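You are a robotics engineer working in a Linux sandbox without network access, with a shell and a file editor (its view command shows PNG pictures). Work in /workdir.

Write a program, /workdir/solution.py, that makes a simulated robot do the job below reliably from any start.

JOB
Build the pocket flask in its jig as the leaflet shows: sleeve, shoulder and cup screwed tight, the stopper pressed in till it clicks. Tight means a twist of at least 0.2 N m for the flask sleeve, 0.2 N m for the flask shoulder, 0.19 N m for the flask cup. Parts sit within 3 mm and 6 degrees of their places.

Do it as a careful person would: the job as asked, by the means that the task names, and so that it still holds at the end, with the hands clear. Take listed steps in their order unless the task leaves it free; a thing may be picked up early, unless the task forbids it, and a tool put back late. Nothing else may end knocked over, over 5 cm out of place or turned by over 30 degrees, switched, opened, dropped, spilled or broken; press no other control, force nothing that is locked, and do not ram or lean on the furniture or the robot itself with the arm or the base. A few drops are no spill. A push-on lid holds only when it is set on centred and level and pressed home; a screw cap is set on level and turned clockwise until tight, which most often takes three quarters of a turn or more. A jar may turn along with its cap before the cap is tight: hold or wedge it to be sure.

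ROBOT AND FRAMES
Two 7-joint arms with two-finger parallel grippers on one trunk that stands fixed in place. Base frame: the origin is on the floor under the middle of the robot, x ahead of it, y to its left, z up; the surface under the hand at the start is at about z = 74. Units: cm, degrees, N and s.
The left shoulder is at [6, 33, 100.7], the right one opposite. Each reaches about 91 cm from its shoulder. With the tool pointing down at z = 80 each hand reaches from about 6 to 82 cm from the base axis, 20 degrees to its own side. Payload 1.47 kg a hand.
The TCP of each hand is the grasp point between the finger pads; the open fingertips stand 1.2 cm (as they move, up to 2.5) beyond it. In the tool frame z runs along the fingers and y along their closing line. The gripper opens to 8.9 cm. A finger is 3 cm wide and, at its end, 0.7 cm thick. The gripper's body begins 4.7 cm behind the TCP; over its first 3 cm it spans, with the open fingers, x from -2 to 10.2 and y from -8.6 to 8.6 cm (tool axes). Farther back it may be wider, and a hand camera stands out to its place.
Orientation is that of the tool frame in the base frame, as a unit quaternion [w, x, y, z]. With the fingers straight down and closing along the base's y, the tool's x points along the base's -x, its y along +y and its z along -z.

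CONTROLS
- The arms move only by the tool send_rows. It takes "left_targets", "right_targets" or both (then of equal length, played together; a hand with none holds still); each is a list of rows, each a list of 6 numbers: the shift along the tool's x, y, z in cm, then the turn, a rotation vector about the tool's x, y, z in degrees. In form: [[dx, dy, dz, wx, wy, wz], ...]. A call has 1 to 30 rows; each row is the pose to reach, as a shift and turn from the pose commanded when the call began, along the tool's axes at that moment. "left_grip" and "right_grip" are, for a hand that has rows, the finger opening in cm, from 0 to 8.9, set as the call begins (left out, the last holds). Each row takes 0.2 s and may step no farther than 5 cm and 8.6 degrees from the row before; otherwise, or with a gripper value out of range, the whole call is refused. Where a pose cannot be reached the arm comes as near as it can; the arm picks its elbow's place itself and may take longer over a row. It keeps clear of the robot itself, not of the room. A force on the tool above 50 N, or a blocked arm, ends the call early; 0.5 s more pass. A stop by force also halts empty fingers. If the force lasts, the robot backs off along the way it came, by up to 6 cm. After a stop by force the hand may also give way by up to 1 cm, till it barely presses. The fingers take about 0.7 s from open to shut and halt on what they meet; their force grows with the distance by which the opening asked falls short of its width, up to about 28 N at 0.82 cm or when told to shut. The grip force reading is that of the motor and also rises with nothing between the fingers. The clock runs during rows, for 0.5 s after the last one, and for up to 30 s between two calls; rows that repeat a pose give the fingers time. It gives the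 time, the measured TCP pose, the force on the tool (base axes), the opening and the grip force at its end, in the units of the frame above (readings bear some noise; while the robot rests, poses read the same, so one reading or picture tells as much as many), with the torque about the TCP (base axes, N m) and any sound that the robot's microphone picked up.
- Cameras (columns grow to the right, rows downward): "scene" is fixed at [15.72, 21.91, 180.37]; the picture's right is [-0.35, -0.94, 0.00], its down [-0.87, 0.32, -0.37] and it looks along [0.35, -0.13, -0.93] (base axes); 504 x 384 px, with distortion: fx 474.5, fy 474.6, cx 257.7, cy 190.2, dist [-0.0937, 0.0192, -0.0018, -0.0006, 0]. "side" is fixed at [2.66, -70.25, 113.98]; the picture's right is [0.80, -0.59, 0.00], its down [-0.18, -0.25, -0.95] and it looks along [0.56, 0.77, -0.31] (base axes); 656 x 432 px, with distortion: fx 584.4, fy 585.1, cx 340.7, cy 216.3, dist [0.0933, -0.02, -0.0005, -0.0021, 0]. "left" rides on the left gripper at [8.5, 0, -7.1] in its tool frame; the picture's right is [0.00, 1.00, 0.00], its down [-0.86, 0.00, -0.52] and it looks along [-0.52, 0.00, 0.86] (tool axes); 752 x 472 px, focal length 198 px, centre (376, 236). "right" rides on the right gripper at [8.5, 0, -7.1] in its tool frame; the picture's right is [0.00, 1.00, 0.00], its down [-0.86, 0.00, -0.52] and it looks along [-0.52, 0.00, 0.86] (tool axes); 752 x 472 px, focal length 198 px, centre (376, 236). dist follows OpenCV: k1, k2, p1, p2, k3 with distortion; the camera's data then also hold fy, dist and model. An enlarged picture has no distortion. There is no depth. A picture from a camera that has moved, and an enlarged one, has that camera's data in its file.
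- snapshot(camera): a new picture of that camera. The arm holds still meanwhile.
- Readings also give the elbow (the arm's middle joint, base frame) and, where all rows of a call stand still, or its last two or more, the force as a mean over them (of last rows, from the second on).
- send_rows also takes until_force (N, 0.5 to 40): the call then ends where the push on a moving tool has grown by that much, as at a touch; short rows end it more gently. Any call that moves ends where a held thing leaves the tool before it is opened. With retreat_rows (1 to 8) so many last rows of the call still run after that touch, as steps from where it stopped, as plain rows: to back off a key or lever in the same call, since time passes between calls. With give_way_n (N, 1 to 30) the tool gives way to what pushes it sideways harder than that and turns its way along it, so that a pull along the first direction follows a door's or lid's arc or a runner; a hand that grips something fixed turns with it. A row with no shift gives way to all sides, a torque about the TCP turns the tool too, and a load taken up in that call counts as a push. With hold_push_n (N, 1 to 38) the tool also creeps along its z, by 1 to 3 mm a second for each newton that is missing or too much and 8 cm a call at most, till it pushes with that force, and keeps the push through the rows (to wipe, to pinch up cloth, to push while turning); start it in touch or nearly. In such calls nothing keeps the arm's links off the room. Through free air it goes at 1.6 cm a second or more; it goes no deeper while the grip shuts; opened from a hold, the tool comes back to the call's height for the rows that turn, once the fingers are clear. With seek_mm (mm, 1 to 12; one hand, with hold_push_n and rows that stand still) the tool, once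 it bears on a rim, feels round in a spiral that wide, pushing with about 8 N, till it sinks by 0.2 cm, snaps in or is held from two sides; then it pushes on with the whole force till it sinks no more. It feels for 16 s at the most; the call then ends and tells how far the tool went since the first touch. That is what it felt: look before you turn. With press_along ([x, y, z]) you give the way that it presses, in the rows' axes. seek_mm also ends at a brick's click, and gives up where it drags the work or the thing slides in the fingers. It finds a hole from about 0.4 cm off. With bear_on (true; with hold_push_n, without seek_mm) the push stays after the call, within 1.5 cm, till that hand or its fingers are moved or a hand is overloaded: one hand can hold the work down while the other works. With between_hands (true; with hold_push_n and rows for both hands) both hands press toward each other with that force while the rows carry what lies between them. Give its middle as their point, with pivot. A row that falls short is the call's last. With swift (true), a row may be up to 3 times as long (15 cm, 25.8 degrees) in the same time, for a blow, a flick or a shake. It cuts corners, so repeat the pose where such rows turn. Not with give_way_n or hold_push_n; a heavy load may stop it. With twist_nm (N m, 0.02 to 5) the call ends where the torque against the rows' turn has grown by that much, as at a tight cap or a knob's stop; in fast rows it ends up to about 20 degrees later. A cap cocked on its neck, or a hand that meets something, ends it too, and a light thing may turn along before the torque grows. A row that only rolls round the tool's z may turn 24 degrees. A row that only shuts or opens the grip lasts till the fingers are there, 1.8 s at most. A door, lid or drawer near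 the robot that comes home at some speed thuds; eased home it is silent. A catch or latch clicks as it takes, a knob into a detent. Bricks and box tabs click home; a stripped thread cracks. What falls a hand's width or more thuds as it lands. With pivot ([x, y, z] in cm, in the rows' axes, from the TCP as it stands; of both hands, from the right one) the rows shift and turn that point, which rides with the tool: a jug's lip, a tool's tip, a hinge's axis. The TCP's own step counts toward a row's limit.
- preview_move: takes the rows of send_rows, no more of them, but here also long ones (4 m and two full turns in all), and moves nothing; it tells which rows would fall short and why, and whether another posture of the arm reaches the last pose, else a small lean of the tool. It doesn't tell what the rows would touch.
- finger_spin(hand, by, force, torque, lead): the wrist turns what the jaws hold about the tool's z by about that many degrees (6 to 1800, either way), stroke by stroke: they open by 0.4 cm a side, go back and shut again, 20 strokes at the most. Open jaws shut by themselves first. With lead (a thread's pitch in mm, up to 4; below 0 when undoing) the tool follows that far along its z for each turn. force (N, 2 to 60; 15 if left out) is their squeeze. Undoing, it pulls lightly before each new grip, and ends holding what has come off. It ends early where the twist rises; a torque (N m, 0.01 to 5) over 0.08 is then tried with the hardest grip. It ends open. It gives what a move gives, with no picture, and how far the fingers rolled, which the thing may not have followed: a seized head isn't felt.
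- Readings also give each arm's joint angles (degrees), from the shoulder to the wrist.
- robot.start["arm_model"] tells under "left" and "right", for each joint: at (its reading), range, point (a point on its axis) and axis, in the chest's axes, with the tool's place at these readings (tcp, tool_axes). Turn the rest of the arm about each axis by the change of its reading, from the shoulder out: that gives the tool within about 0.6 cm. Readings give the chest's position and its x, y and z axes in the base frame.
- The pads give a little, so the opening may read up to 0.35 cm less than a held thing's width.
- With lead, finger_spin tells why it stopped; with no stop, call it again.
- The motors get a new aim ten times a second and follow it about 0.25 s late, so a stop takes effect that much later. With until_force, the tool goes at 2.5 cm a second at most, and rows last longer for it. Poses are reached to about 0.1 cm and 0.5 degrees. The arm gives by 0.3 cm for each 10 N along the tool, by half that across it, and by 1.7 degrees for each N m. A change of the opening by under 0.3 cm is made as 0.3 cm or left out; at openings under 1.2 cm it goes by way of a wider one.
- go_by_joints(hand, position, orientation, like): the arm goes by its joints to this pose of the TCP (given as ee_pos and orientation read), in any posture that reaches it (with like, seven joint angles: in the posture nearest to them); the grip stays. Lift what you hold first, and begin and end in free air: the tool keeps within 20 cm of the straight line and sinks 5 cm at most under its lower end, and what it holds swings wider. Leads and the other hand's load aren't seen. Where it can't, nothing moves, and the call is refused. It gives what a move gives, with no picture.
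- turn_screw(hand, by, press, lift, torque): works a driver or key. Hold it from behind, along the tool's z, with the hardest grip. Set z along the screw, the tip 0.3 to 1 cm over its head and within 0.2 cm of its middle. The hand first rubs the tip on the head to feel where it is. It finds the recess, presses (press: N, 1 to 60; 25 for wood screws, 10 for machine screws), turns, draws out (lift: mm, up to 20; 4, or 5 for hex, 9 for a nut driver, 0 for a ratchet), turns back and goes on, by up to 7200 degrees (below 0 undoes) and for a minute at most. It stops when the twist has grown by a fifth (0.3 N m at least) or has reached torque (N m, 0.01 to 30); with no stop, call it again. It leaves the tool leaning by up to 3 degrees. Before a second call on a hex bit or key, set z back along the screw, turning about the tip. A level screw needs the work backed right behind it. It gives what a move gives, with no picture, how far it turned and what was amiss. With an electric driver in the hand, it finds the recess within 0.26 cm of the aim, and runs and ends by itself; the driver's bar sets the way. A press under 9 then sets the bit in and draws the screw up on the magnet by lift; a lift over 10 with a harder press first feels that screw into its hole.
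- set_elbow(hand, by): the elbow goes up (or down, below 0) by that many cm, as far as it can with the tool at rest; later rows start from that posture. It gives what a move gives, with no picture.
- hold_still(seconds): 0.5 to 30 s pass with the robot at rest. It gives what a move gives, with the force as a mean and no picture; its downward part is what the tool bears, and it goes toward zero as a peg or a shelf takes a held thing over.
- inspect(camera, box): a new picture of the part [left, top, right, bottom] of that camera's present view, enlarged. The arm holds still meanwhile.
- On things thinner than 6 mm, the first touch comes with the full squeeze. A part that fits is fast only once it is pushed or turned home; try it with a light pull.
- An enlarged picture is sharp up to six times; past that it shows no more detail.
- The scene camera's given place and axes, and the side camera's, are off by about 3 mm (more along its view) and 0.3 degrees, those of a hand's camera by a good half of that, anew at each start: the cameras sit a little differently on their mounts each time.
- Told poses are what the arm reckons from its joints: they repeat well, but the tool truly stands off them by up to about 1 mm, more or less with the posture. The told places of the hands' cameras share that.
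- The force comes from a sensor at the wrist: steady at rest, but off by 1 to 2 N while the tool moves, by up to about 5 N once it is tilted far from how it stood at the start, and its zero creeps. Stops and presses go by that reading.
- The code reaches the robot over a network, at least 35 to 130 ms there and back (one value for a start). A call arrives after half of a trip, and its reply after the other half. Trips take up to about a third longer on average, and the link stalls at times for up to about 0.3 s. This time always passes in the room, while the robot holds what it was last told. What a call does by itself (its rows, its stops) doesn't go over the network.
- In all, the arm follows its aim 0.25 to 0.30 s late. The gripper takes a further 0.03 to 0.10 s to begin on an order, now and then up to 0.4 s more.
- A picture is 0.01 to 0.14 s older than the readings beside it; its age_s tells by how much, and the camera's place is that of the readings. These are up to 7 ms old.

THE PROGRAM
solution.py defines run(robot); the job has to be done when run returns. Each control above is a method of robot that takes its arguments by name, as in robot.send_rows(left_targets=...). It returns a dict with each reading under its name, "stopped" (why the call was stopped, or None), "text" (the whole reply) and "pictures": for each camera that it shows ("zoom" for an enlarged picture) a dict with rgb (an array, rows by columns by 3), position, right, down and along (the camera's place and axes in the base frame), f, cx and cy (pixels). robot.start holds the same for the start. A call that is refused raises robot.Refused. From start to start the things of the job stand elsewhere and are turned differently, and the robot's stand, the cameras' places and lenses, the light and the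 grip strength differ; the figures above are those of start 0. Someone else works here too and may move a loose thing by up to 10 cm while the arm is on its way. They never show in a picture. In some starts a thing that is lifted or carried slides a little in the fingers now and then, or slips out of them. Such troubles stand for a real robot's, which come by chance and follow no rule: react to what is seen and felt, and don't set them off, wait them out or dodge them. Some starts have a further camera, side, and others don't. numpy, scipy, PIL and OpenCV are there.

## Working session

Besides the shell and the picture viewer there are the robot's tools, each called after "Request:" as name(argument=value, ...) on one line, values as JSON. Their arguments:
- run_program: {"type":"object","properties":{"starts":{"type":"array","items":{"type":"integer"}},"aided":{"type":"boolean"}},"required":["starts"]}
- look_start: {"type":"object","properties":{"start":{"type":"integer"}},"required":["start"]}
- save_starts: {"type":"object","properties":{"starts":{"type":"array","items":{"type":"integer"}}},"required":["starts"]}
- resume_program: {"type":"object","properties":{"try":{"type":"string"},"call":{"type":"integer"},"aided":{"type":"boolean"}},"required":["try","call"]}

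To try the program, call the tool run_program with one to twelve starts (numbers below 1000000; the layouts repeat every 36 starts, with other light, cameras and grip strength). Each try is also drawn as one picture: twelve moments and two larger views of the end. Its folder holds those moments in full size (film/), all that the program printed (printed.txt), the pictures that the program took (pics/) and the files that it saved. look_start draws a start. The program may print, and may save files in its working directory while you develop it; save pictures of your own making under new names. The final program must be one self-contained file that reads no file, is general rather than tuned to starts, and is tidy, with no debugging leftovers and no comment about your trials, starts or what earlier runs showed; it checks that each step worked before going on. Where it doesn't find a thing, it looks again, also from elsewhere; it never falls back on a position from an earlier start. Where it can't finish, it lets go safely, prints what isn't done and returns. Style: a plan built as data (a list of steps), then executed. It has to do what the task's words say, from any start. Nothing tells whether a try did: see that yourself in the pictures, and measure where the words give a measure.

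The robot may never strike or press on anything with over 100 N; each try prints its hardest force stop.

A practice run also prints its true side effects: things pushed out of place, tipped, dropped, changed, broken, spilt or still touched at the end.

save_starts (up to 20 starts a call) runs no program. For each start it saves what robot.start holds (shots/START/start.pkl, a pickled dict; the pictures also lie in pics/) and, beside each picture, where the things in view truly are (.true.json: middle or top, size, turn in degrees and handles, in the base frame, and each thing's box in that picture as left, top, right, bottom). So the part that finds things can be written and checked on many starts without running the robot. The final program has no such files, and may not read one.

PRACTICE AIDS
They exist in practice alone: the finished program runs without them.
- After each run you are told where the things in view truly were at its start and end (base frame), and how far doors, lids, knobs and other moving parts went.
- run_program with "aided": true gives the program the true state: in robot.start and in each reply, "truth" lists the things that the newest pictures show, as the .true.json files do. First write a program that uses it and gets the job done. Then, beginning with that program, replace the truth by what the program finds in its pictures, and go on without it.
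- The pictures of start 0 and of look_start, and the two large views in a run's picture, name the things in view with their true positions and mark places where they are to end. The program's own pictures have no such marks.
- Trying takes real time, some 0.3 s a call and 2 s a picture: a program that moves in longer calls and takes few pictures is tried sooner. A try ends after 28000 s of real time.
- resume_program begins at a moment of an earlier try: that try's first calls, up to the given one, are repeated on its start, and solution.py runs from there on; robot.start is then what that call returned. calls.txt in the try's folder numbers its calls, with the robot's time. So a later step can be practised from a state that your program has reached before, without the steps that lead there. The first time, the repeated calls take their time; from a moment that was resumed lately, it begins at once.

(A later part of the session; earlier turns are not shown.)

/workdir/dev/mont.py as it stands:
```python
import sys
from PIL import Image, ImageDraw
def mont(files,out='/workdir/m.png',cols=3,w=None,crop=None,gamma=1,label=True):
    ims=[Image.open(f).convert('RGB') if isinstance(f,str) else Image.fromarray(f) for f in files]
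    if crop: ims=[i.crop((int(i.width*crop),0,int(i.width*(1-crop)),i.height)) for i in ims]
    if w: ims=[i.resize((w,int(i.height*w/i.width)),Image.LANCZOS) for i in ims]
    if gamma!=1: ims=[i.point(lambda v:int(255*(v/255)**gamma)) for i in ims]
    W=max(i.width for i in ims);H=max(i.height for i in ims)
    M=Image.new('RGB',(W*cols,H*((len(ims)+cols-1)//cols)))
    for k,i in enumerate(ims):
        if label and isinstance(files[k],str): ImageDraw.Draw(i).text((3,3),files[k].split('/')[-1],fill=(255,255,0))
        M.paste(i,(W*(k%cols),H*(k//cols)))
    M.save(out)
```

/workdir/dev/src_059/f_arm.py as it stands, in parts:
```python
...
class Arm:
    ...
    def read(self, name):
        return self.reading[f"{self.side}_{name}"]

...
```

```bash
cd /workdir; cat src/h_work.py
```

```text
# ---------------------------------------------------------------- the work

PITCH = 3.5                 # of the threads, mm
LEAST_TWIST = 0.3           # what has to do if the fingers slip before a part's own twist is reached
TRIES = 10
SETBACKS = (Trouble, LookupError, ValueError)           # the last two: a thing or a way that was counted on is missing


class Builder:
    def __init__(self, robot):
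        self.robot = robot
        self.arms = [Arm(robot, "left"), Arm(robot, "right")]
        self.bench = Bench()
        self.trusted = False    # whether the loose parts are thought to be where the bench has them
        self.surveys = 0
        self.built = []         # the parts that are home
        self.holder = None      # the arm that holds a part
        self.load = None        # that part's step
        self.grasp = None       # its pose in the tool frame
        self.handled = set()    # the parts that have been lifted, and so may have fallen
        self.stray = None       # the part last handled, which may have got onto the jig unseen

    @property
    def jig(self):
        return self.bench.things[JIG]

    @property
    def held(self):
        return self.holder.pose @ self.grasp

    def stack(self, without=None):
        return [(shape, self.bench.things[shape]) for shape in [JIG] + self.built if shape is not without]

    # -------- getting about

    def balls(self, arm, opening):
        """The hand and what it holds."""
        hand = hand_balls(round(opening, 1))
        return np.r_[hand, load_balls(self.load.part, self.grasp)] if arm is self.holder else hand

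    def travel(self, arm, goal, opening=None):
        """Goes up, across and down by feel to a stance, no higher over the things between than it takes."""
        balls = self.balls(arm, max(opening or 0, arm.opening))

        def room(stances, doubt=0):
            return self.bench.room([stance.pose for stance in stances], balls, doubt=doubt).min()

        start, goal, routes = arm.stance, arm.unwound(goal), []
        limit = max(STRETCH - 1, *(np.linalg.norm(arm.posture(end.pose)[0]) for end in (start, goal)))
        at_ends = min(1.5, room([start, goal]) - 0.1)
        between = min(1.5, room([start.at_height(125), goal.at_height(125)]) - 0.1)
        for height in start.p[2] + np.arange(0, 45, 1.5):
            stops = [start.at_height(height), goal.at_height(max(height, goal.p[2]))]
            if max(abs(start.tilt), abs(goal.tilt)) > 20 and abs(goal.yaw - start.yaw) > 30:
                stops[1:1] = [Stance(stop.p, stop.yaw) for stop in stops]   # it turns with the fingers down
            up, across, down = ([arm.drawn_in(stance, limit) for stance in leg] for leg in
                                (arm.line(stops[0]), arm.line(*stops[1:], start=stops[0]), arm.line(goal, start=stops[-1])))
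            lack = max(at_ends - room(up + down), 0) + max(between - room(across, doubt=2 if arm is self.holder else 10), 0)
            routes.append((lack, up + across, down if height > goal.p[2] + 0.1 else []))
            if not lack or height > 120:
                break
        lack, over, down = min(routes, key=lambda route: route[0])
        arm.follow(over, opening, ease=True, **({"until_force": 5} if lack else {}))
        arm.follow(down, until_force=5)

    def rest(self, arm):
        """Where a hand waits: up and to its own side."""
        return Stance(np.array([46, max(arm.sign * self.bench.middle + 33, 27) * arm.sign, 103.0]), 180 - 90 * arm.sign)

    def park(self, arm):
        if np.linalg.norm(arm.pose.p - self.rest(arm).p) > 1:
            self.travel(arm, self.rest(arm))
            if abs(arm.read("joint angles")[2]) > 60:
                arm.take_posture(ELBOW_UP)

    def go(self, arm, stance, opening):
        """Brings one hand to a stance, with the other one out of its way."""
        for other in self.arms:
            if other is not arm:
                self.park(other)
        self.travel(arm, stance, opening)

    # -------- looking round

    def view(self, point, side=None):
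        """Brings a hand's camera over a point, if it can from the given side; returns that arm."""
        cost, arm, stance = easiest_view(self.bench, self.arms, point, side)
        if cost >= NEVER:
            raise Trouble("no hand gets there to look")
        self.go(arm, stance, 8.9)
        return arm

    def look_round(self):
        """Pictures of the whole bench from above, half of them by each hand, from other places each time."""
        shift, pictures = (0, 3, -3)[self.surveys % 3], []
        if not self.surveys:
            for arm in self.arms:
                arm.take_posture(ELBOW_UP, self.rest(arm).pose)
        self.surveys += 1
        for arm, (outer, inner) in zip(self.arms, ((28, 4), (-26, 0))):
            for x, y, yaw in [(x, outer, 90) for x in (42, 54, 66)] + [(x, inner, 70) for x in (66, 54, 42)]:
                stance = Stance(np.array([x + shift, y - arm.sign * abs(shift), 101.0]), 180 + yaw * arm.sign, 31)
                self.go(arm, arm.drawn_in(stance, STRETCH - 1), 8.9)
                pictures.append(arm.look())
        return pictures

    def survey(self, wanted):
        """Finds the loose parts, and looks closer at the wanted one and at the liner, whose glass is hard to make out."""
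        known = {shape: pose for shape, pose in self.bench.things.items() if shape in FIXTURES + self.built}
        self.trusted = False
        benches = [replace(bench, shunned=self.bench.shunned) for bench in read_bench(self.look_round(), known, wanted)]
        self.bench, self.arms[0].outermost = benches[0], benches[0].wall - 13.5
        liner = {} if LINER in known or wanted is LINER else {LINER: self.look_closer(LINER)}
        for bench in benches:
            self.bench = bench.having(liner)
            with suppress(Trouble):
                self.look_closer(wanted)
                self.trusted, self.stray = True, None
                return
        raise Unseen(wanted)

    def look_closer(self, part):
        """Makes out how a part lies, if need be from a second side; returns its pose."""
        pose, side = self.bench.things.get(part), None
        for _ in range(2 if pose else 0):
            arm = self.view(np.r_[part.spot(pose)[:2], part.top(pose)], side)
            if self.sight_loose(arm, part, any_way=True):
                return self.bench.things[part]
            side = arm.pose.R[:, 1]
        raise Unseen(part)

    def sight_sleeve(self):
        """Tells the sleeve's top from its bottom by the thread that shows inside."""
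        pose = self.bench.things[SLEEVE]
        ends = [(easiest_view(self.bench, self.arms, end([0, 0, SLEEVE.height]), end.axis if lies(end) else None), end)
                for end in (pose, SLEEVE.flipped(pose)) if end.axis[2] > -0.7]
        for (cost, arm, stance), end in sorted(ends, key=lambda entry: entry[0][0]):
            if cost >= NEVER:
                break
            self.go(arm, stance, 8.9)
            picture = arm.look(end([0, 0, SLEEVE.height]), 5)
            guess, _ = search(picture, SLEEVE_END, end, grid((X, 2.4, 0.12), (Y, 2.4, 0.12)), grid((Z, 6, 2)), 0.12)
            fit = refine([picture], SLEEVE_END, guess, [X, Y, 0.1 * Z], [3 * Z])
            _, thread = search(picture, SLEEVE_THREAD, fit.pose, grid((fit.pose.axis, 0.3, 0.02)), step=0.05)
            self.note("end", round(cost, 1), round(fit.match, 2), round(thread, 2))
            if fit.match > 0.48 and abs(thread - 0.3) > 0.05:
                self.bench.things[SLEEVE] = fit.pose if thread > 0.3 else SLEEVE.flipped(fit.pose)
                return
        raise Unseen(SLEEVE)

    def calibrate(self, arm):
        """Looks at the jig from two opposite sides, which tells its place and how the camera sits."""
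        fits, axes = [], []
        for side in (90, 270):
            stance = Stance(self.jig([0, 0, 11]), heading(self.jig.p - arm.shoulder) + side)
            self.go(arm, arm.drawn_in(stance, STRETCH - 1), 7)
            picture = arm.look(self.jig([0, 0, 2]), 5)
            guess, _ = search(picture, JIG, self.jig, grid((X, 1.2, 0.1), (Y, 1.2, 0.1), (Z, 1.2, 0.2)), grid((Z, 6, 2)))
            fits.append(refine([picture], JIG, guess, [X, Y, Z], [3 * Z]))
            axes.append(picture.tool.R)
        arm.move(arm.drawn_in(arm.stance.shifted(7 * Z), STRETCH - 1))
        if min(fit.match for fit in fits) < 0.6:
            del self.bench.things[JIG]
            raise Trouble("the jig does not show clearly")
        answer = np.linalg.lstsq(np.vstack([np.c_[X, Y, -R] for R in axes]),
                                 np.concatenate([fit.pose.p - BENCH * Z for fit in fits]), rcond=None)[0]
        arm.mount = arm.mount + answer[2:]
        arm.axis = np.r_[answer[:2], BENCH]
        self.bench.things[JIG] = Pose(arm.axis, fits[-1].pose.R)

    def calibrate_both(self):
        for arm in self.arms[::-1]:
            if arm.axis is None and JIG in self.bench.things:
                self.calibrate(arm)

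    # -------- taking a part

    def sight_loose(self, arm, part, any_way=False):
        """Measures a part's place from close by, with any_way also its tilt; tells whether it showed."""
        pose = self.bench.things[part]
        picture = arm.look(part.middle(pose), np.hypot(part.radius, part.height / 2) + 1.5 + any_way)
        others = self.bench.near(part.middle(pose), without=part)
        if part.long and lies(pose):
            fit = find_lying(picture, part, pose, part is not SLEEVE, others)
        elif not part.long and part is not RING and (any_way or part in self.handled or not self.bench.stands(part)):
            fit = find_fallen(picture, part, part.spot(pose), others)
        else:
            guess, _ = search(picture, part, pose, grid((X, 1.2, 0.1), (Y, 1.2, 0.1)), grid((Z, 6 * (part is RING), 2)),
                              others=others)
            fit = refine([picture], part, guess, [X, Y], [3 * Z], others)
            if fit.match < 0.55:
                fit = find_askew(picture, part, pose, others)
        self.note("loose", part.name, part.middle(fit.pose), fit.pose.axis, round(fit.match, 2))
        if fit.match < (0.45 if part is LINER else 0.55) or part.middle(fit.pose)[1] > self.bench.wall - 1.2:
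            return False
        side_on = not part.long and abs(fit.pose.axis @ unit(picture.eye - part.middle(fit.pose))) < 0.2
        if any_way and side_on and part is not SPRING:      # then either end fits, and so does any pair of straight lines
            return False
        ends_alike = (side_on or part is SPRING) and fit.pose.axis @ pose.axis < -0.5
        self.bench.things[part] = part.flipped(fit.pose) if ends_alike else fit.pose
        return True

    def shun(self, part, stance, why):
        """Notes that the part could not be taken from this stance, and that it has to be found anew."""
        self.bench.shunned += (stance,)
        self.stray = part if self.bench.on_jig(part) else None
        del self.bench.things[part]
        return Trouble(why)

    def pick(self, way):
        """Takes a part, after a close look at it, and lifts it."""
        step, arm, part, pose = way.step, way.arm, way.step.part, self.bench.things[way.step.part]
        top, yaw, on_jig = part.top(pose), way.pick_yaw, self.bench.on_jig(part)
        self.note("way", part.name, way.arm.side, np.array([way.cost, way.lean, way.pick_yaw, way.put_yaw]), way.goal.p)
        self.go(arm, step.stance(pose, yaw, way.lean).at_height(top + 4.5), step.gap)
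        if not on_jig:
            if not self.sight_loose(arm, part):
                raise Unseen(part)
            if angle_between(self.bench.things[part].axis, pose.axis) > 30:
                raise Trouble("it lies otherwise than it seemed to")
            pose = self.bench.things[part]
        stance = step.stance(pose, yaw + wrap(heading(pose.axis) + step.endwise - yaw, 180) * lies(pose), way.lean)
        arm.move(stance.at_height(top + 3))
        unloaded = arm.force[2]
        if arm.feel(stance.p, force=4, step=0.45) and arm.pose.p[2] > stance.p[2] + 0.2:
            raise self.shun(part, stance, "the fingers met something beside it")
        self.grasp = arm.pose.inverse @ pose
        self.grasp = self.grasp.shifted(-(self.grasp([0, 0, step.hold])[1] + step.offset) * Y)
        arm.grip(step.width - step.squeeze)
        self.note("grip", arm.opening, arm.read("grip_force"), arm.force)
        if abs(arm.opening - step.width) > 0.4 and not step.soft:
            arm.grip(step.gap - 0.4)
            raise self.shun(part, stance, "the fingers do not hold it as meant")
        if on_jig and step.twist:
            arm.call("finger_spin", by=-720, force=25, lead=-PITCH)
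        self.holder, self.load, self.stray, arm.heard = arm, step, part, ""
        self.handled.add(part)
        del self.bench.things[part]
        for _ in range(3 if on_jig and part is RING else 0):
            arm.move(arm.stance.shifted(0.7 * Z), step=0.35)
            self.note("weigh", unloaded - arm.force[2])
            if unloaded - arm.force[2] > 1.8:   # the flask's weight
                arm.feel(stance.p, force=4)
                self.tamp(step)
                self.let_go()
                raise Trouble("it is jammed on the thread")
        arm.move(arm.stance.shifted(3 * Z), step=1.0)

    def sight_held(self):
        """Measures how the part sits in the fingers, in which it may have slid."""
        arm, step, pose = self.holder, self.load, self.held
        part = step.part.all_round if step.fallen else step.part
        picture = arm.look(part.middle(pose), np.hypot(part.radius, part.height / 2) + 1)
        across = arm.pose.R[:, 1]
        pivot = across * (part is not SPRING)   # its coils would also fit farther off, so it may only slide lengthwise
        ahead = np.cross(pivot, pose.axis)
        squash = np.eye(3) - np.outer(across, across) * step.soft * (1 - (arm.opening + 0.05) / step.width)
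        pose = Pose(pose.p, squash @ pose.R)
        turns = [3 * pose.axis] * (step.way_round is not None)
        fit = refine([picture], part, pose, [0.05 * ahead, 0.1 * across, 0.02 * pose.axis], turns)
        if fit.match < 0.7:
            guess, _ = search(picture, part, pose.shifted(-0.4 * pose.axis), grid((ahead, 1.0, 0.1), (pose.axis, 1.2, 0.1)),
                              span(18, 3)[:, None] * pivot)
            slid = refine([picture], part, guess, [ahead, 0.1 * across, pose.axis], [5 * pivot] + turns)
            fit = slid if slid.match > max(0.5, fit.match + 0.15) else fit
        if fit.match < 0.35:
            raise Trouble("it does not show between the fingers")
        pose = Pose(fit.pose.p, Rotation.from_matrix(np.linalg.solve(squash, fit.pose.R)).as_matrix())
        self.grasp = arm.pose.inverse @ (find_facing(picture, part, pose) if part in (FOOT, RING) else pose)

    def let_go(self):
        """Opens the fingers and draws them clear of the part."""
        arm, step, pose = self.holder, self.load, self.held
< truncated lines 274-340 >
...rry(self.with_room(step.part, steps, lambda bench: way_in_time(bench, self.arms, step, steps[:k])))

    # -------- fitting a part

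    def sight_mark(self):
        """Where the holding hand's camera, standing as it does, sees the axis that the part has to go on."""
        arm, mark = self.holder, self.load.mark
        pose = Pose(np.r_[arm.axis[:2], self.bench.things[mark].p[2]], self.bench.things[mark].R)
        picture = arm.look(pose([0, 0, mark.height]), mark.radius + 1)
        others = self.stack(mark) + [(self.load.part, self.held)]
        guess, _ = search(picture, mark, pose, grid((X, 0.25, 0.05), (Y, 0.25, 0.05)), step=0.05, others=others)
        fit = refine([picture], mark, guess, [0.2 * X, 0.2 * Y], others=others, reach=0.08)
        if fit.match < 0.22:
            raise Trouble(f"the {mark.name} does not show where it was")
        return (fit.pose.p if fit.match > 0.45 else arm.axis)[:2]

    def lower(self, axis, lowest, force):
        """Lets the held part down along the axis until it meets this force or is at the lowest height."""
        arm = self.holder
        for height in [*np.arange(self.held.p[2] - 4, lowest + 1.5, -4.0), lowest]:
            if arm.feel(np.r_[axis, height] - arm.pose.R @ self.grasp.p, force, step=0.2 if height == lowest else 0.3):
                return

    def hover(self, place):
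        """Brings a soft part, which cannot feel its way, to the very place where it is to be let go."""
        self.lower(place[:2], place[2], force=3)
        for _ in range(6):
            miss = self.held.p - place
            self.note("hover", miss)
            if np.hypot(*miss[:2]) < 0.04 and abs(miss[2]) < 0.08:
                return
            self.holder.feel(self.holder.pose.p - miss / 2)     # the arm overshoots such small steps
        if np.linalg.norm(self.held.p - place) > 0.25:
            raise Trouble("the hand does not get it over its seat")

    def seat(self, way):
        """Brings the held part over the jig and lowers it onto its seat, feeling for the way in if it bears on a rim."""
        step, arm, part = way.step, way.arm, way.step.part
        top, rest = self.bench.top, BENCH + step.seat + step.early
        overs = [arm.drawn_in(aside(step.stance(Pose(np.r_[arm.axis[:2], top + rise]), way.put_yaw, way.lean)), STRETCH)
                 for rise in np.arange(1.7, 14)]
        room = self.bench.room([over.pose for over in overs], self.balls(arm, arm.opening))
        for _ in range(3):
            self.travel(arm, overs[np.minimum(room, 1).argmax()])
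            self.sight_held()
            axis = self.sight_mark()
            facing = heading(self.held.R[:, 0])
            turn_by = (wrap(heading(self.jig.R[:, 0]) - facing, 60) if part is FOOT
                       else 0 if step.way_round is None else wrap(step.way_round - facing))
            stance = self.level(np.r_[axis, top + 0.6], turn_by)
            arm.move(stance.at_height(max(stance.p[2] + 1.1, arm.aim.p[2])), stance, step=1.5)
            if step.soft:
                return self.hover(np.r_[axis, rest])
            lowest = rest if part is SPRING else rest - 0.4
            self.lower(axis, lowest, force=3)
            self.note("put", self.held.p - arm.axis, arm.force)
            if self.held.p[2] > rest + 0.2:
                self.lower(axis, lowest, force=9)
                self.note("firm", self.held.p - arm.axis, arm.force)
            if self.held.p[2] > rest + 0.25 and part is not RING:
                arm.bear(8, rows=5, seek_mm=3)
                self.note("seek", self.held.p - arm.axis, arm.force, arm.reading["stopped"])
            if self.held.p[2] < rest + 0.3:
                return
            if part is RING and self.held.p[2] < rest + 1.2:    # cocked on the thread, it would take the flask up with it
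                return self.tamp(step)
            arm.move(arm.stance.shifted((top + 1.7 - self.held.p[2]) * Z), step=1.0)
        raise Trouble("it does not go down to its seat")

    def tamp(self, step):
        """Lets go of the ring and presses it down with both fingertips, at first across the way in which it was held."""
        gap, yaws, held_yaw = 4.9, np.arange(0, 360, 10.0), self.holder.stance.yaw
        stances = [Stance(self.jig([0, 0, step.seat + step.part.height + tip_reach(gap)]), yaw) for yaw in yaws]
        self.let_go()
        for turn_by in (90, 0):
            extra = (wrap(yaws - held_yaw - turn_by, 180) / 20) ** 2
            _, arm, stance = easiest(self.bench, self.arms, stances, gap, self.bench.stack, extra)
            stance = stance.shifted(arm.axis - self.jig.p)
            above = arm.drawn_in(stance.shifted(3.5 * Z), STRETCH + 0.3)
            self.go(arm, above, gap)
            arm.feel(stance.p - 0.3 * Z, force=12, step=0.2)
            gave_way = arm.pose.p[2] < stance.p[2] + 0.7
            self.note("tamp", arm.side, stance.yaw, arm.pose.p - stance.p, arm.force)
            arm.grip(step.gap)      # or the ring might stay wedged between the fingers
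            arm.move(above, step=1.0)
            if gave_way:
                break
        self.holder, self.grasp = arm, arm.pose.inverse @ Pose(arm.axis + step.seat * Z, turn(step.way_round * Z))

    def press(self):
        arm = self.holder
        for force in (24, 30, 36):
            arm.bear(force, rows=10)
            self.note("press", force, self.held.p - arm.axis, arm.force, arm.heard)
            if "click" in arm.heard or "snap" in arm.heard:
                return
        self.let_go()
        raise Trouble("it does not click")

    def coax(self, step):
        """Draws a soft ring that hangs askew over its neck with the shut fingers' edge, then eases off to let it drop."""
        pose = self.bench.things[step.part]
        hole, uphill = (pose([0, 0, step.part.height]) - self.jig.p) * [1, 1, 0], turn(heading(-pose.axis) * Z) @ X
        stances, extra = [], []
        for slant, side in product((0, 20, -20), (1, -1)):
            stance = Stance(self.jig([0, 0, step.seat + 0.95]), heading(side * uphill) + slant)
            stances.append(stance.shifted(stance.pose.R @ [1.5 * side, 0, -tip_reach(0)]))
            extra.append(abs(slant) / 30)
        _, arm, stance = easiest(self.bench, self.arms, stances, 0, self.bench.stack, np.array(extra))
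        stance = stance.shifted(arm.axis - self.jig.p)
        self.note("coax", arm.side, hole)
        self.go(arm, arm.drawn_in(stance.shifted(hole + 0.3 * uphill + 3 * Z), STRETCH + 0.3), 0)
        arm.feel(stance.p + hole + 0.3 * uphill, force=4, step=0.3)
        for along in (0.3, 1.15, 0.5):
            arm.feel(stance.p + along * uphill, force=4, step=0.05)
            self.note("drag", arm.pose.p - stance.p, arm.force)
        arm.move(arm.drawn_in(arm.stance.shifted(3 * Z), STRETCH + 0.3), step=1.0)

    def grip_anew(self, step):
        """Lets go of the part on the jig and sets the open fingers upright round it; returns the arm that does so."""
        self.let_go()
        rest = (step.seat + step.early) * Z
        stances = [step.stance(Pose(self.jig.p + rest), yaw, 0) for yaw in range(0, 360, 10)]
        _, arm, stance = easiest(self.bench, self.arms, stances, step.gap, self.bench.stack)
        stance = stance.shifted(arm.axis - self.jig.p)
        self.go(arm, arm.drawn_in(stance.at_height(self.bench.top + 3), STRETCH + 0.3), step.gap)
        arm.feel(stance.p, force=4, step=0.45)
        self.holder, self.grasp = arm, arm.pose.inverse @ Pose(arm.axis + rest)
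        return arm

    def screw(self, step):
        """Turns the part until it is tight, with a fresh, upright grip if the hand leans."""
        arm, rolled = self.grip_anew(step) if abs(self.holder.stance.tilt) > 2.5 else self.holder, 0
        for twist in (step.twist, step.twist, LEAST_TWIST, LEAST_TWIST):
            arm.call("finger_spin", by=720, force=25, torque=twist, lead=PITCH)
            rolled += arm.reading["fingers rolled"]
            self.note("spin", self.held.p - arm.axis, rolled, arm.reading["stopped"], arm.force, arm.reading.get("heard"))
            if "twist" in str(arm.reading["stopped"]) and rolled > 400:
                return
        self.let_go()
        raise Trouble("it does not screw down")

    def sight_on_jig(self, step, enough, arm=None):
        """Fits the part on the jig, from several sides until the match is enough; the arm, if given, stands ready to look."""
        part, others, best = step.part, self.stack(), Fit(self.jig, 0.0)
        for side in [None] * bool(arm) + [Y, -Y]:
            if side is not None:
                arm = self.view(self.jig([0, 0, max(step.seat + part.height, self.bench.top - BENCH)]), side)
            home = Pose(arm.axis + step.seat * Z, turn((step.way_round or 0) * Z))
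            picture = arm.look(home([0, 0, part.height]), part.radius + 2 + 0.6 * step.soft)
            shifts = grid((X, 0.3, 0.05), (Y, 0.3, 0.05), (Z, 0.45, 0.15)) + 0.3 * Z
            guess, _ = search(picture, part, home, shifts, step=0.05, others=others)
            if part is RING:
                guess = find_facing(picture, part, guess, others)
            fit = refine([picture], part, guess, [X, Y, Z], [5 * X, 5 * Y, 3 * Z], others)
            if step.soft:
                fit = max(fit, find_hanging(picture, part, home, others), key=lambda fit: fit.match)
            for raised in () if step.soft else (0.6, 1.1):
                askew = find_askew(picture, part, Pose(home.p + raised * Z, guess.R), others) if fit.match < 0.75 else fit
                fit = askew if askew.match > fit.match + 0.1 and askew.expected > fit.expected / 3 else fit
            off = part.middle(fit.pose) - part.middle(home)
            self.note("check", off, round(angle_between(fit.pose.axis, Z), 1), round(heading(fit.pose.R[:, 0]), 1), round(fit.match, 2))
            if fit.match > best.match and off[2] > -0.3:
                best = Fit(Pose(self.jig([0, 0, step.seat]) + off, fit.pose.R), fit.match)
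            if best.match > enough:
                break
        return best

    def check(self, step, arm=None):
        """Makes sure by eye that the part is home; if not, notes where on the jig it lies."""
        home, enough = Pose(self.jig([0, 0, step.seat]), turn((step.way_round or 0) * Z)), 0.7 if step.soft else 0.6
        fit = self.sight_on_jig(step, enough, arm)
        self.peek(step, "after")
        off, turned = fit.pose.p - home.p, step.way_round and wrap(heading(fit.pose.R[:, 0]) - step.way_round)
        if fit.match > enough:
            self.bench.things[step.part] = step.as_found(fit.pose)
            if max(off[2] / 0.27, np.hypot(*off[:2]) / 0.35, angle_between(fit.pose.axis, Z) / 4.5, abs(turned or 0) / 2.5) > step.slack:
                raise Trouble("it sits askew")
        elif not (step.twist or step.pressed):      # those were felt to be home
            del self.bench.things[step.part]
            raise Trouble("it does not show on the jig")
        self.bench.things[step.part] = home

    # -------- the steps

    def fit(self, steps):
        """One try at the first of these steps, from wherever its part is now."""
        step = steps[0]
        if step.soft and self.bench.on_jig(step.part):
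            self.coax(step)
            return self.check(step)
        if self.bench.on_jig(step.part) and not (step.twist or step.pressed):
            with suppress(Trouble):     # from another side it may prove to be home after all
                return self.check(step)
        if not self.bench.on_jig(step.part):
            if not self.trusted or step.part not in self.bench.things:
                self.survey(step.part)
            self.calibrate_both()
            self.set_right(steps)
            self.bring_within_reach(steps)
        way = way_home(self.bench, self.arms, step)
        if not way.arm:
            raise Trouble("there is no way to take it")
        self.pick(way)
        self.seat(way)
        if step.pressed:
            self.press()
        if step.twist:
            self.screw(step)
        arm = self.holder
        self.let_go()
        self.check(step, arm)

    def free_hands(self):
        """Sets down what a hand still holds."""
        arm, step = self.holder, self.load
        if arm and (step.soft or arm.opening > step.width - 0.6):
            self.put_down(way_back(self.bench, arm, step, self.held))
        self.holder = None

    def recover(self, step):
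        """After a trouble: frees the hands and finds the part, plainly on the jig, else on the bench, else dimly on the jig."""
        self.free_hands()
        self.calibrate_both()
        if self.bench.on_jig(step.part):
            return
        fit = self.sight_on_jig(step, 0.78) if self.stray is step.part else Fit(None, 0.0)
        if fit.match <= 0.78:
            try:
                return self.survey(step.part)
            except Trouble:
                if fit.match < 0.6:
                    raise
        self.bench.things[step.part] = step.as_found(fit.pose)

    def build(self, plan):
        """Works through the plan; returns the steps that could not be done."""
        for k, step in enumerate(plan):
            for attempt in range(TRIES):
                try:
                    if attempt:
                        self.recover(step)
                    self.fit(plan[k:])
                    self.built.append(step.part)
                    print(f"{step.part.name}: done")
                    break
                except SETBACKS as trouble:
                    print(f"{step.part.name}: {trouble}")
                    self.note("TROUBLE", step.part.name, trouble)
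            else:
                return plan[k:]
        return []

    def stand_back(self):
        """Leaves the hands empty and clear of the work."""
        for _ in range(2):
            with suppress(*SETBACKS):
                self.free_hands()
                for arm in self.arms:
                    self.park(arm)


PLAN = [
    Step(FOOT, JIG, seat=1.2, hold=1.1, sure=(-22, 0)),
    Step(SPRING, FOOT, seat=2.8, hold=1.0, early=0.65, slack=2.2, sure=(-8, 8)),
    Step(CUSHION, FOOT, seat=4.0, hold=1.1, wall=0.75),
    Step(LINER, CUSHION, seat=4.85, hold=8.0),
    Step(SPACER, LINER, seat=14.7, hold=0.2),
    Step(SLEEVE, JIG, seat=3.4, hold=11.0, early=0.55, twist=0.5),
    Step(SEAL, SPACER, seat=16.75, hold=0.2, early=0.7, soft=True, sure=(-15, 15)),
    Step(SHOULDER, SLEEVE, seat=16.1, hold=0.85, early=0.55, twist=0.5),
    Step(RING, SHOULDER, seat=17.9, hold=0.1, way_round=-90),
    Step(STOPPER, SHOULDER, seat=18.9, hold=1.4, early=0.1, pressed=True),
    Step(BEAKER, RING, seat=19.45, hold=1.0),
    Step(CUP, RING, seat=18.5, hold=0.9, early=0.55, twist=0.4),
]


def run(robot):
    builder = Builder(robot)
    left = builder.build(PLAN)
    builder.stand_back()
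    print("Not done: " + ", ".join(step.part.name for step in left) if left else "The flask is built.")
```

View /workdir/runs/059_start367/film.png

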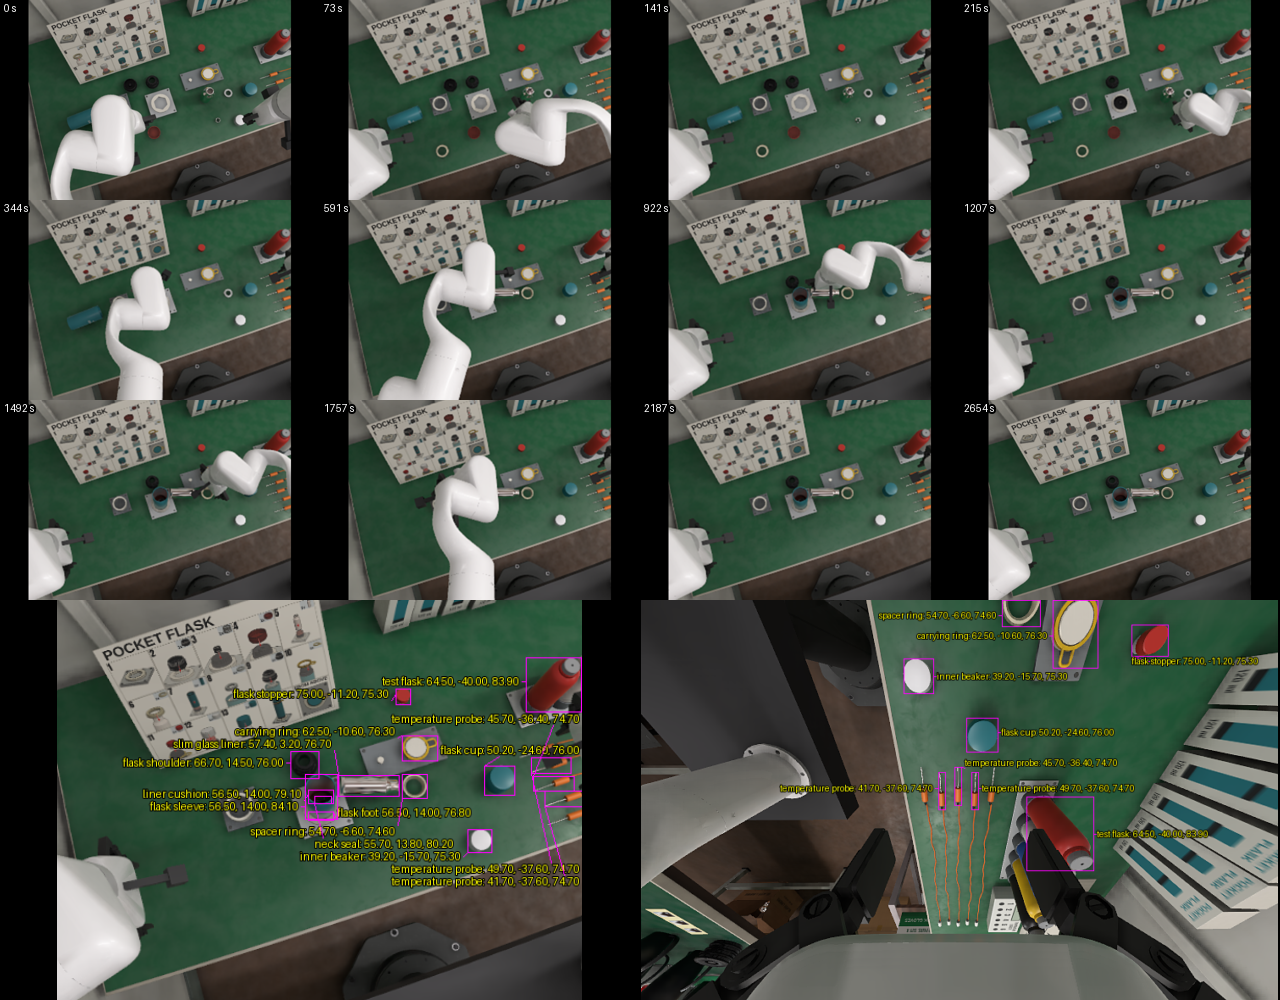

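```bash
cd /workdir; sed -n 272,342p src/h_work.py; grep -n -i "spin\|heard\|thud" runs/059_start367/calls.txt | head -20; head -5 runs/059_start367/calls.txt | cut -c1-300; ls runs/059_start367/pics | grep png | tr '\n' ' ' | cut -c1-2500; cat dev/zs.py
```

```text
        """Opens the fingers and draws them clear of the part."""
        arm, step, pose = self.holder, self.load, self.held
        if step.soft:
            arm.grip(step.width + 0.02)     # it springs back and slides down between the fingers
        arm.grip(step.gap - 0.4)
        self.holder, self.bench.things[step.part] = None, pose
        if abs(arm.stance.tilt) > 35:
            arm.move(arm.stance.shifted(2 * Z - 4 * arm.aim.axis), step=2)
        else:
            arm.move(arm.drawn_in(arm.stance.at_height(step.part.top(pose) + 4.5), STRETCH + 0.3), step=1.5)

    def level(self, place, turn_by=0.0):
        """The stance in which the held part stands upright at this place."""
        now = self.holder.stance
        lean = np.degrees(np.arcsin(self.held.axis @ turn(now.yaw * Z) @ -X))
        stance = Stance(np.zeros(3), now.yaw + turn_by, now.tilt + lean)
        return stance.shifted(place - stance.pose.R @ self.grasp.p)

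    def put_down(self, way):
        """Sets the held part down on the bench at the way's goal."""
        arm, step, goal = way.arm, way.step, way.goal
        stance = step.stance(goal, way.put_yaw, way.lean)
        self.travel(arm, stance.shifted(4 * Z))
        with suppress(Trouble):
            self.sight_held()
        if goal.axis[2] > 0.99:
            stance = self.level(goal.p)
        arm.move(stance.shifted(3 * Z), step=1.5)
        arm.feel(stance.p - (0 if step.soft else 0.2 if step.fallen else 0.6) * Z, step=0.2)
        self.let_go()
        self.bench.things[step.part] = Pose(goal.p, upright(self.bench.things[step.part])) if goal.axis[2] > 0.99 else goal

    def carry(self, way):
        if way.arm:
            self.pick(way)
            self.put_down(way)

    def with_room(self, part, steps, plan_way):
        """The way that plan_way(bench) gives, if need be after moving a neighbour of the part away."""
        way = plan_way(self.bench)
        other = way.cost > 8 and in_the_way(self.bench, part, steps, plan_way)
        if not other:
            return way
        self.carry(choose_way(self.bench, self.arms, other, spots_beside(self.bench, self.arms, other.part, 4)))
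        return plan_way(self.bench)

    def set_right(self, steps):
        """Stands the first step's part up if it lies on its side or on its head."""
        part = steps[0].part
        step = replace(steps[0], wall=0.0, soft=part in (CUSHION, SEAL), fallen=not part.long)
        if part is SLEEVE:
            self.sight_sleeve()
        for moves_left in range(4, -1, -1):
            if self.bench.stands(part):
                return
            way = moves_left and self.with_room(part, steps, lambda bench: way_to_right(bench, self.arms, step))
            if not way or not way.arm:
                raise Trouble("it cannot be stood up")
            self.carry(way)
            if part.flat and lies(way.goal):    # it topples over its lower edge
                self.bench.things[part] = resting(part, part.spot(way.goal) - 0.8 * part.radius * unit(way.goal.axis * [1, 1, 0]))
            if step.fallen:
                self.look_closer(part)

    def bring_within_reach(self, steps):
        """Moves the next part aside if it is hard to take, and before a tall one goes on, all that it would hinder."""
        for k, step in enumerate(steps if steps[0].part.long else steps[:1]):
            if self.bench.stands(step.part):
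                self.carry(self.with_room(step.part, steps, lambda bench: way_in_time(bench, self.arms, step, steps[:k])))

    # -------- fitting a part
192:192 531.2 s finger_spin
1 2.2 s go_by_joints
2 4.1 s go_by_joints
3 10.8 s send_rows
4 12.2 s send_rows
5 14.0 s send_rows
000_left.png 000_right.png 000_scene.png 000_side.png 007_left.png 010_left.png 012_left.png 014_left.png 017_left.png 020_left.png 027_right.png 031_right.png 033_right.png 035_right.png 038_right.png 040_right.png 046_zoom.png 054_zoom.png 060_zoom.png 064_zoom.png 072_zoom.png 076_zoom.png 081_zoom.png 089_zoom.png 090_zoom.png 095_zoom.png 102_zoom.png 110_zoom.png 111_zoom.png 116_zoom.png 123_zoom.png 129_zoom.png 130_zoom.png 137_zoom.png 142_zoom.png 149_zoom.png 150_zoom.png 156_zoom.png 161_zoom.png 168_zoom.png 169_zoom.png 174_zoom.png 178_zoom.png 180_zoom.png 186_zoom.png 195_zoom.png 202_zoom.png 203_zoom.png 212_zoom.png 213_zoom.png 231_zoom.png 235_zoom.png 242_zoom.png 243_zoom.png 249_zoom.png 253_zoom.png 256_zoom.png 259_zoom.png 261_zoom.png 265_left.png 267_left.png 270_left.png 272_left.png 274_left.png 276_left.png 282_right.png 284_right.png 286_right.png 288_right.png 291_right.png 293_right.png 296_zoom.png 301_zoom.png 306_zoom.png 310_zoom.png 315_zoom.png 319_zoom.png 323_zoom.png 327_zoom.png 331_zoom.png 334_zoom.png 340_zoom.png 342_zoom.png 346_left.png 348_left.png 350_left.png 352_left.png 354_left.png 356_left.png 364_right.png 366_right.png 368_right.png 370_right.png 372_right.png 374_right.png 377_zoom.png 383_zoom.png 387_zoom.png 390_zoom.png 395_zoom.png 399_zoom.png 403_zoom.png 408_zoom.png 413_zoom.png 417_zoom.png 419_zoom.png 421_zoom.png 424_left.png 426_left.png 428_left.png 430_left.png 432_left.png 435_left.png 441_right.png 443_right.png 445_right.png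 447_right.png 449_right.png 451_right.png 454_zoom.png 460_zoom.png 465_zoom.png 469_zoom.png 473_zoom.png 478_zoom.png 482_zoom.png 485_zoom.png 489_zoom.png 494_zoom.png 496_zoom.png 499_zoom.png 502_left.png 504_left.png 506_left.png 508_left.png 510_left.png 512_left.png 519_right.png 521_right.png 523_right.png 525_right.png 527_right.png 530_right.png 533_zoom.png 538_zoom.png 542_zoom.png 546_zoom.png 552_zoom.png 556_zoom.png 560_zoom.png 563_zoom.png 567_zoom.png 571_zoom.png 576_zoom.png 578_zoom.png 581_left.png 583_left.png 585_left.png 587_left.png 589_left.png 591_left.png 597_right.png 599_right.png 601_right.png 603_right.png 605_right.png 607_right.png 611_zoom.png 616_zoom.png 620_zoom.png 623_zoom.png 628_zoom.png 631_zoom.png 637_zoom.png 642_zoom.png 647_zoom.png 650_zoom.png 652_zoom.png 654_zoom.png 657_left.png 660_left.png 662_left.png 664_left.png 666_left.png 668_left.png 675_right.png 678_right.png 680_right.png 682_right.png 6
import sys,glob,cv2,numpy as np
from PIL import Image
from mont import mont
ims=[]
for a in sys.argv[1:]:
    run,ns=a.split(':')
    for n in ns.split(','):
        f=glob.glob(f'/workdir/runs/{run}/pics/{int(n):03d}_*.png')[0]
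        im=np.array(Image.open(f).convert('RGB')); im=(255*(im/255.)**.7).astype(np.uint8); im=cv2.resize(im,(752,472))[:,126:626]
        im=cv2.resize(im,(375,354),interpolation=cv2.INTER_AREA); cv2.putText(im,run[9:]+' '+n,(4,16),0,.5,(255,255,0),1); ims.append(im)
mont(ims,cols=4)
```

```bash
cd /workdir/dev; python zs.py 059_start367:129,130,137,142,149,150,156,161,168,169,174,178,180,186,195,202; sed -n 120,215p ../runs/059_start367/calls.txt | tr '\n' ';'; ls ../runs/059_start367/film
```

```text
120 306.3 s send_rows;121 306.4 s inspect;122 306.7 s inspect;123 308.7 s send_rows;124 311.6 s send_rows;125 313.4 s send_rows;126 315.4 s send_rows;127 317.4 s send_rows;128 317.5 s inspect;129 322.0 s send_rows;130 324.9 s send_rows;131 335.2 s send_rows;132 335.2 s inspect;133 336.5 s send_rows;134 338.3 s send_rows;135 339.9 s send_rows;136 341.5 s send_rows;137 344.4 s send_rows;138 344.4 s inspect;139 344.6 s inspect;140 346.6 s send_rows;141 351.1 s send_rows;142 352.7 s send_rows;143 354.3 s send_rows;144 354.5 s inspect;145 360.4 s send_rows;146 365.6 s send_rows;147 365.7 s inspect;148 368.1 s send_rows;149 368.1 s inspect;150 369.9 s send_rows;151 372.9 s send_rows;152 374.7 s send_rows;153 376.3 s send_rows;154 380.2 s send_rows;155 380.3 s inspect;156 381.8 s send_rows;157 386.6 s send_rows;158 388.2 s send_rows;159 389.8 s send_rows;160 398.2 s send_rows;161 402.6 s send_rows;162 404.1 s send_rows;163 404.2 s inspect;164 411.4 s send_rows;165 414.2 s send_rows;166 415.8 s send_rows;167 417.4 s send_rows;168 420.3 s send_rows;169 420.3 s inspect;170 420.5 s inspect;171 422.5 s send_rows;172 424.8 s send_rows;173 426.5 s send_rows;174 439.1 s send_rows;175 439.9 s go_by_joints;176 443.3 s send_rows;177 444.9 s send_rows;178 445.0 s inspect;179 445.4 s inspect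;180 447.4 s send_rows;181 451.3 s send_rows;182 455.1 s send_rows;183 458.9 s send_rows;184 460.1 s send_rows;185 462.1 s send_rows;186 472.3 s send_rows;187 473.9 s send_rows;188 475.7 s send_rows;189 478.0 s send_rows;190 479.6 s send_rows;191 482.6 s send_rows;192 531.2 s finger_spin;193 532.6 s send_rows;194 534.5 s send_rows;195 534.5 s inspect;196 538.3 s send_rows;197 540.4 s send_rows;198 550.8 s send_rows;199 550.9 s inspect;200 552.1 s send_rows;201 553.8 s send_rows;202 555.7 s send_rows;203 557.3 s send_rows;204 560.3 s send_rows;205 560.4 s inspect;206 560.5 s inspect;207 562.5 s send_rows;208 564.1 s send_rows;209 565.8 s send_rows;210 567.4 s send_rows;211 568.8 s send_rows;212 568.9 s inspect;213 574.2 s send_rows;214 580.2 s send_rows;215 582.7 s send_rows;00_0s.png
01_73s.png
02_141s.png
03_215s.png
04_344s.png
05_591s.png
06_922s.png
07_1207s.png
08_1492s.png
09_1757s.png
10_2187s.png
11_2654s.png
```

View /workdir/m.png

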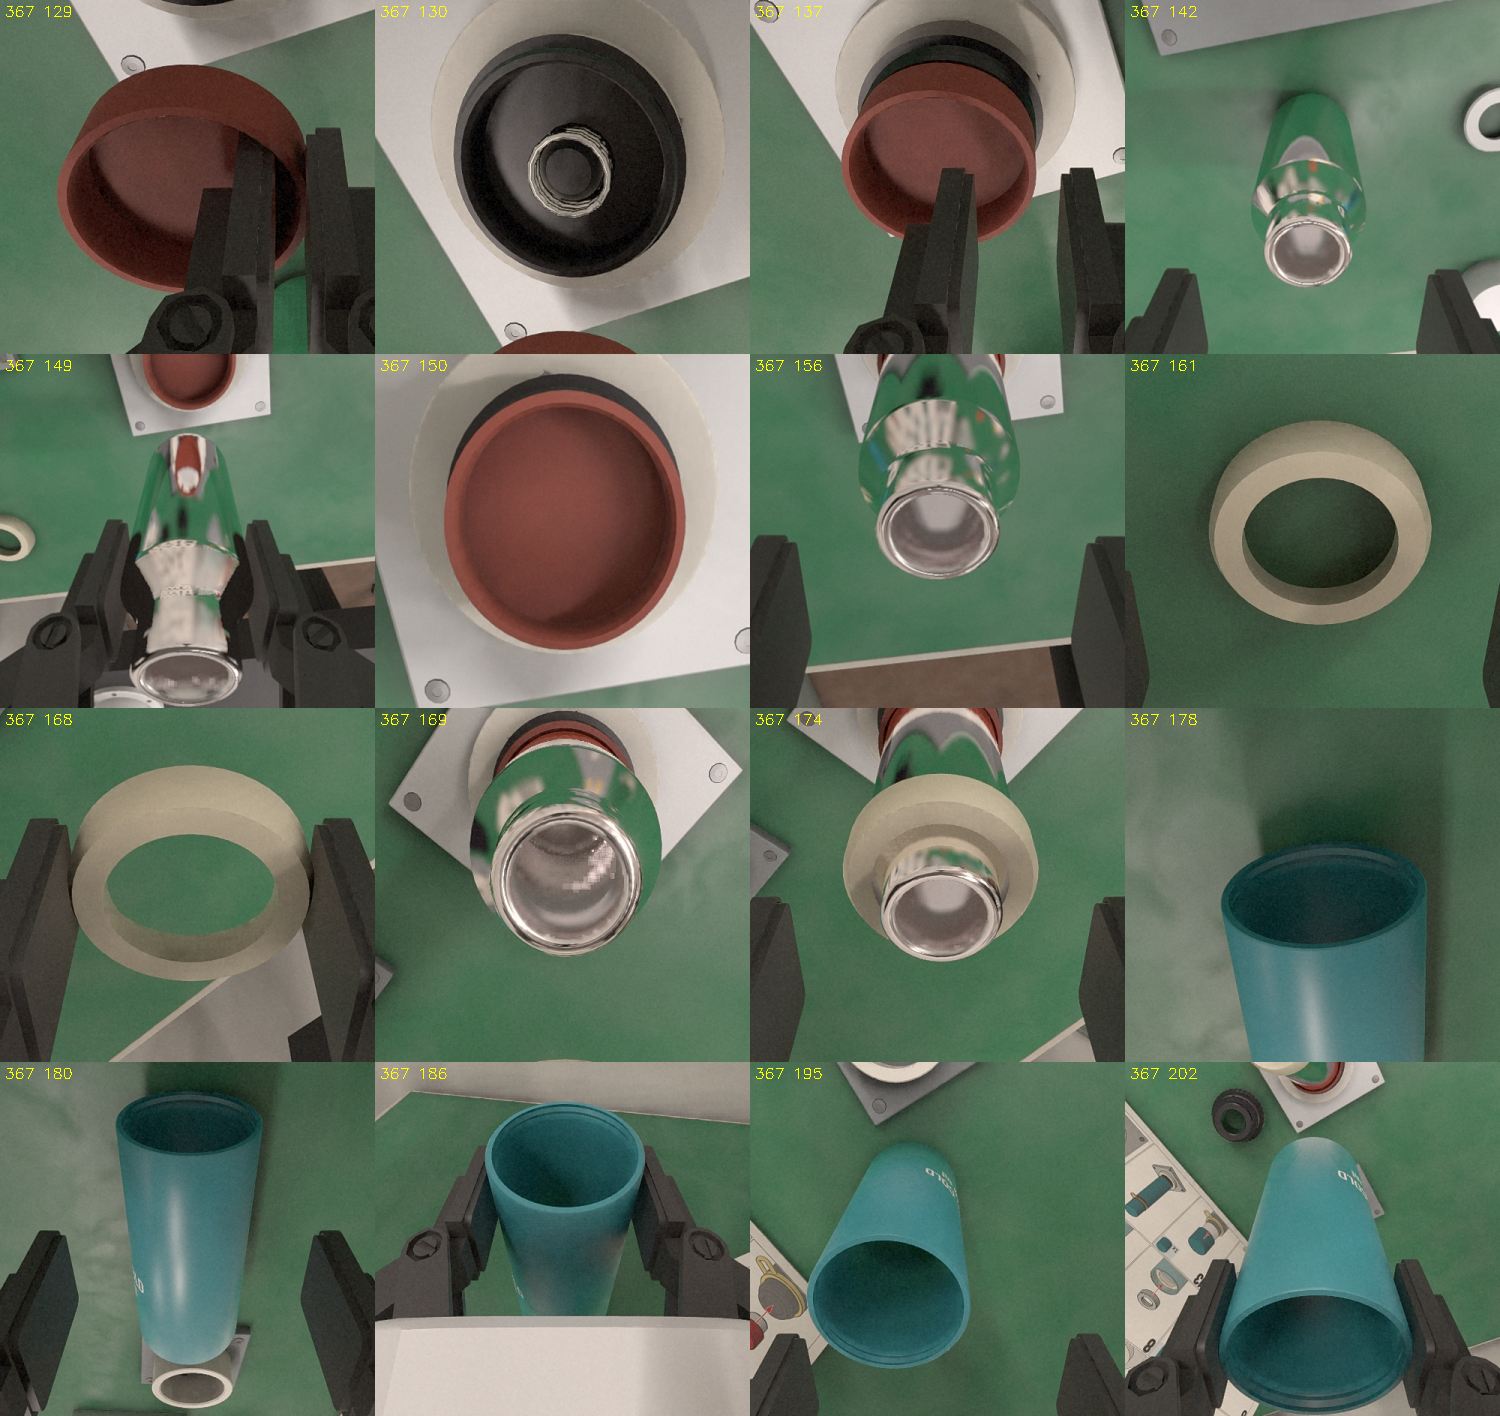

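```bash
cd /workdir/dev; python zs.py 059_start367:202,203,212,213,231,235,242,243; python - <<'E'
import json
for n in (195,202,203,212,213,231):
    import glob
    f=glob.glob(f'/workdir/runs/059_start367/pics/{n:03d}_*.json')
    print(n, [open(x).read()[:400].replace('\n','') for x in f])
E
ls /workdir/runs/059_start367/pics | grep -c json
```

```text
195 ['{"position": [60.13, 32.5, 98.96], "right": [-0.8687, 0.4952, -0.0027], "down": [0.4227, 0.7444, 0.517], "along": [0.2581, 0.448, -0.856], "f": 534.4, "cx": 374.7, "cy": 293.9, "age_s": 0.015}']
202 ['{"position": [54.78, 11.38, 112.55], "right": [-0.8665, 0.499, -0.0033], "down": [0.4255, 0.7423, 0.5176], "along": [0.2608, 0.4473, -0.8556], "f": 435.3, "cx": 378.2, "cy": 217.3, "age_s": 0.035}']
203 ['{"position": [54.78, 11.38, 112.55], "right": [-0.8666, 0.499, -0.0033], "down": [0.4255, 0.7423, 0.5176], "along": [0.2608, 0.4473, -0.8556], "f": 1164.8, "cx": 376.0, "cy": 823.5, "age_s": 0.021}']
212 ['{"position": [54.87, 11.33, 112.62], "right": [-0.8657, 0.5006, -0.0005], "down": [0.4285, 0.7418, 0.5159], "along": [0.2587, 0.4464, -0.8566], "f": 435.3, "cx": 378.2, "cy": 219.5, "age_s": 0.043}']
213 ['{"position": [54.86, 11.32, 112.62], "right": [-0.8657, 0.5006, -0.0006], "down": [0.4284, 0.7418, 0.5159], "along": [0.2587, 0.4464, -0.8566], "f": 1169.8, "cx": 378.9, "cy": 820.1, "age_s": 0.026}']
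231 ['{"position": [52.24, 6.69, 102.57], "right": [-0.8716, 0.4903, -0.0019], "down": [0.4199, 0.7485, 0.5133], "along": [0.253, 0.4466, -0.8582], "f": 688.1, "cx": 379.5, "cy": 187.4, "age_s": 0.04}']
273
```

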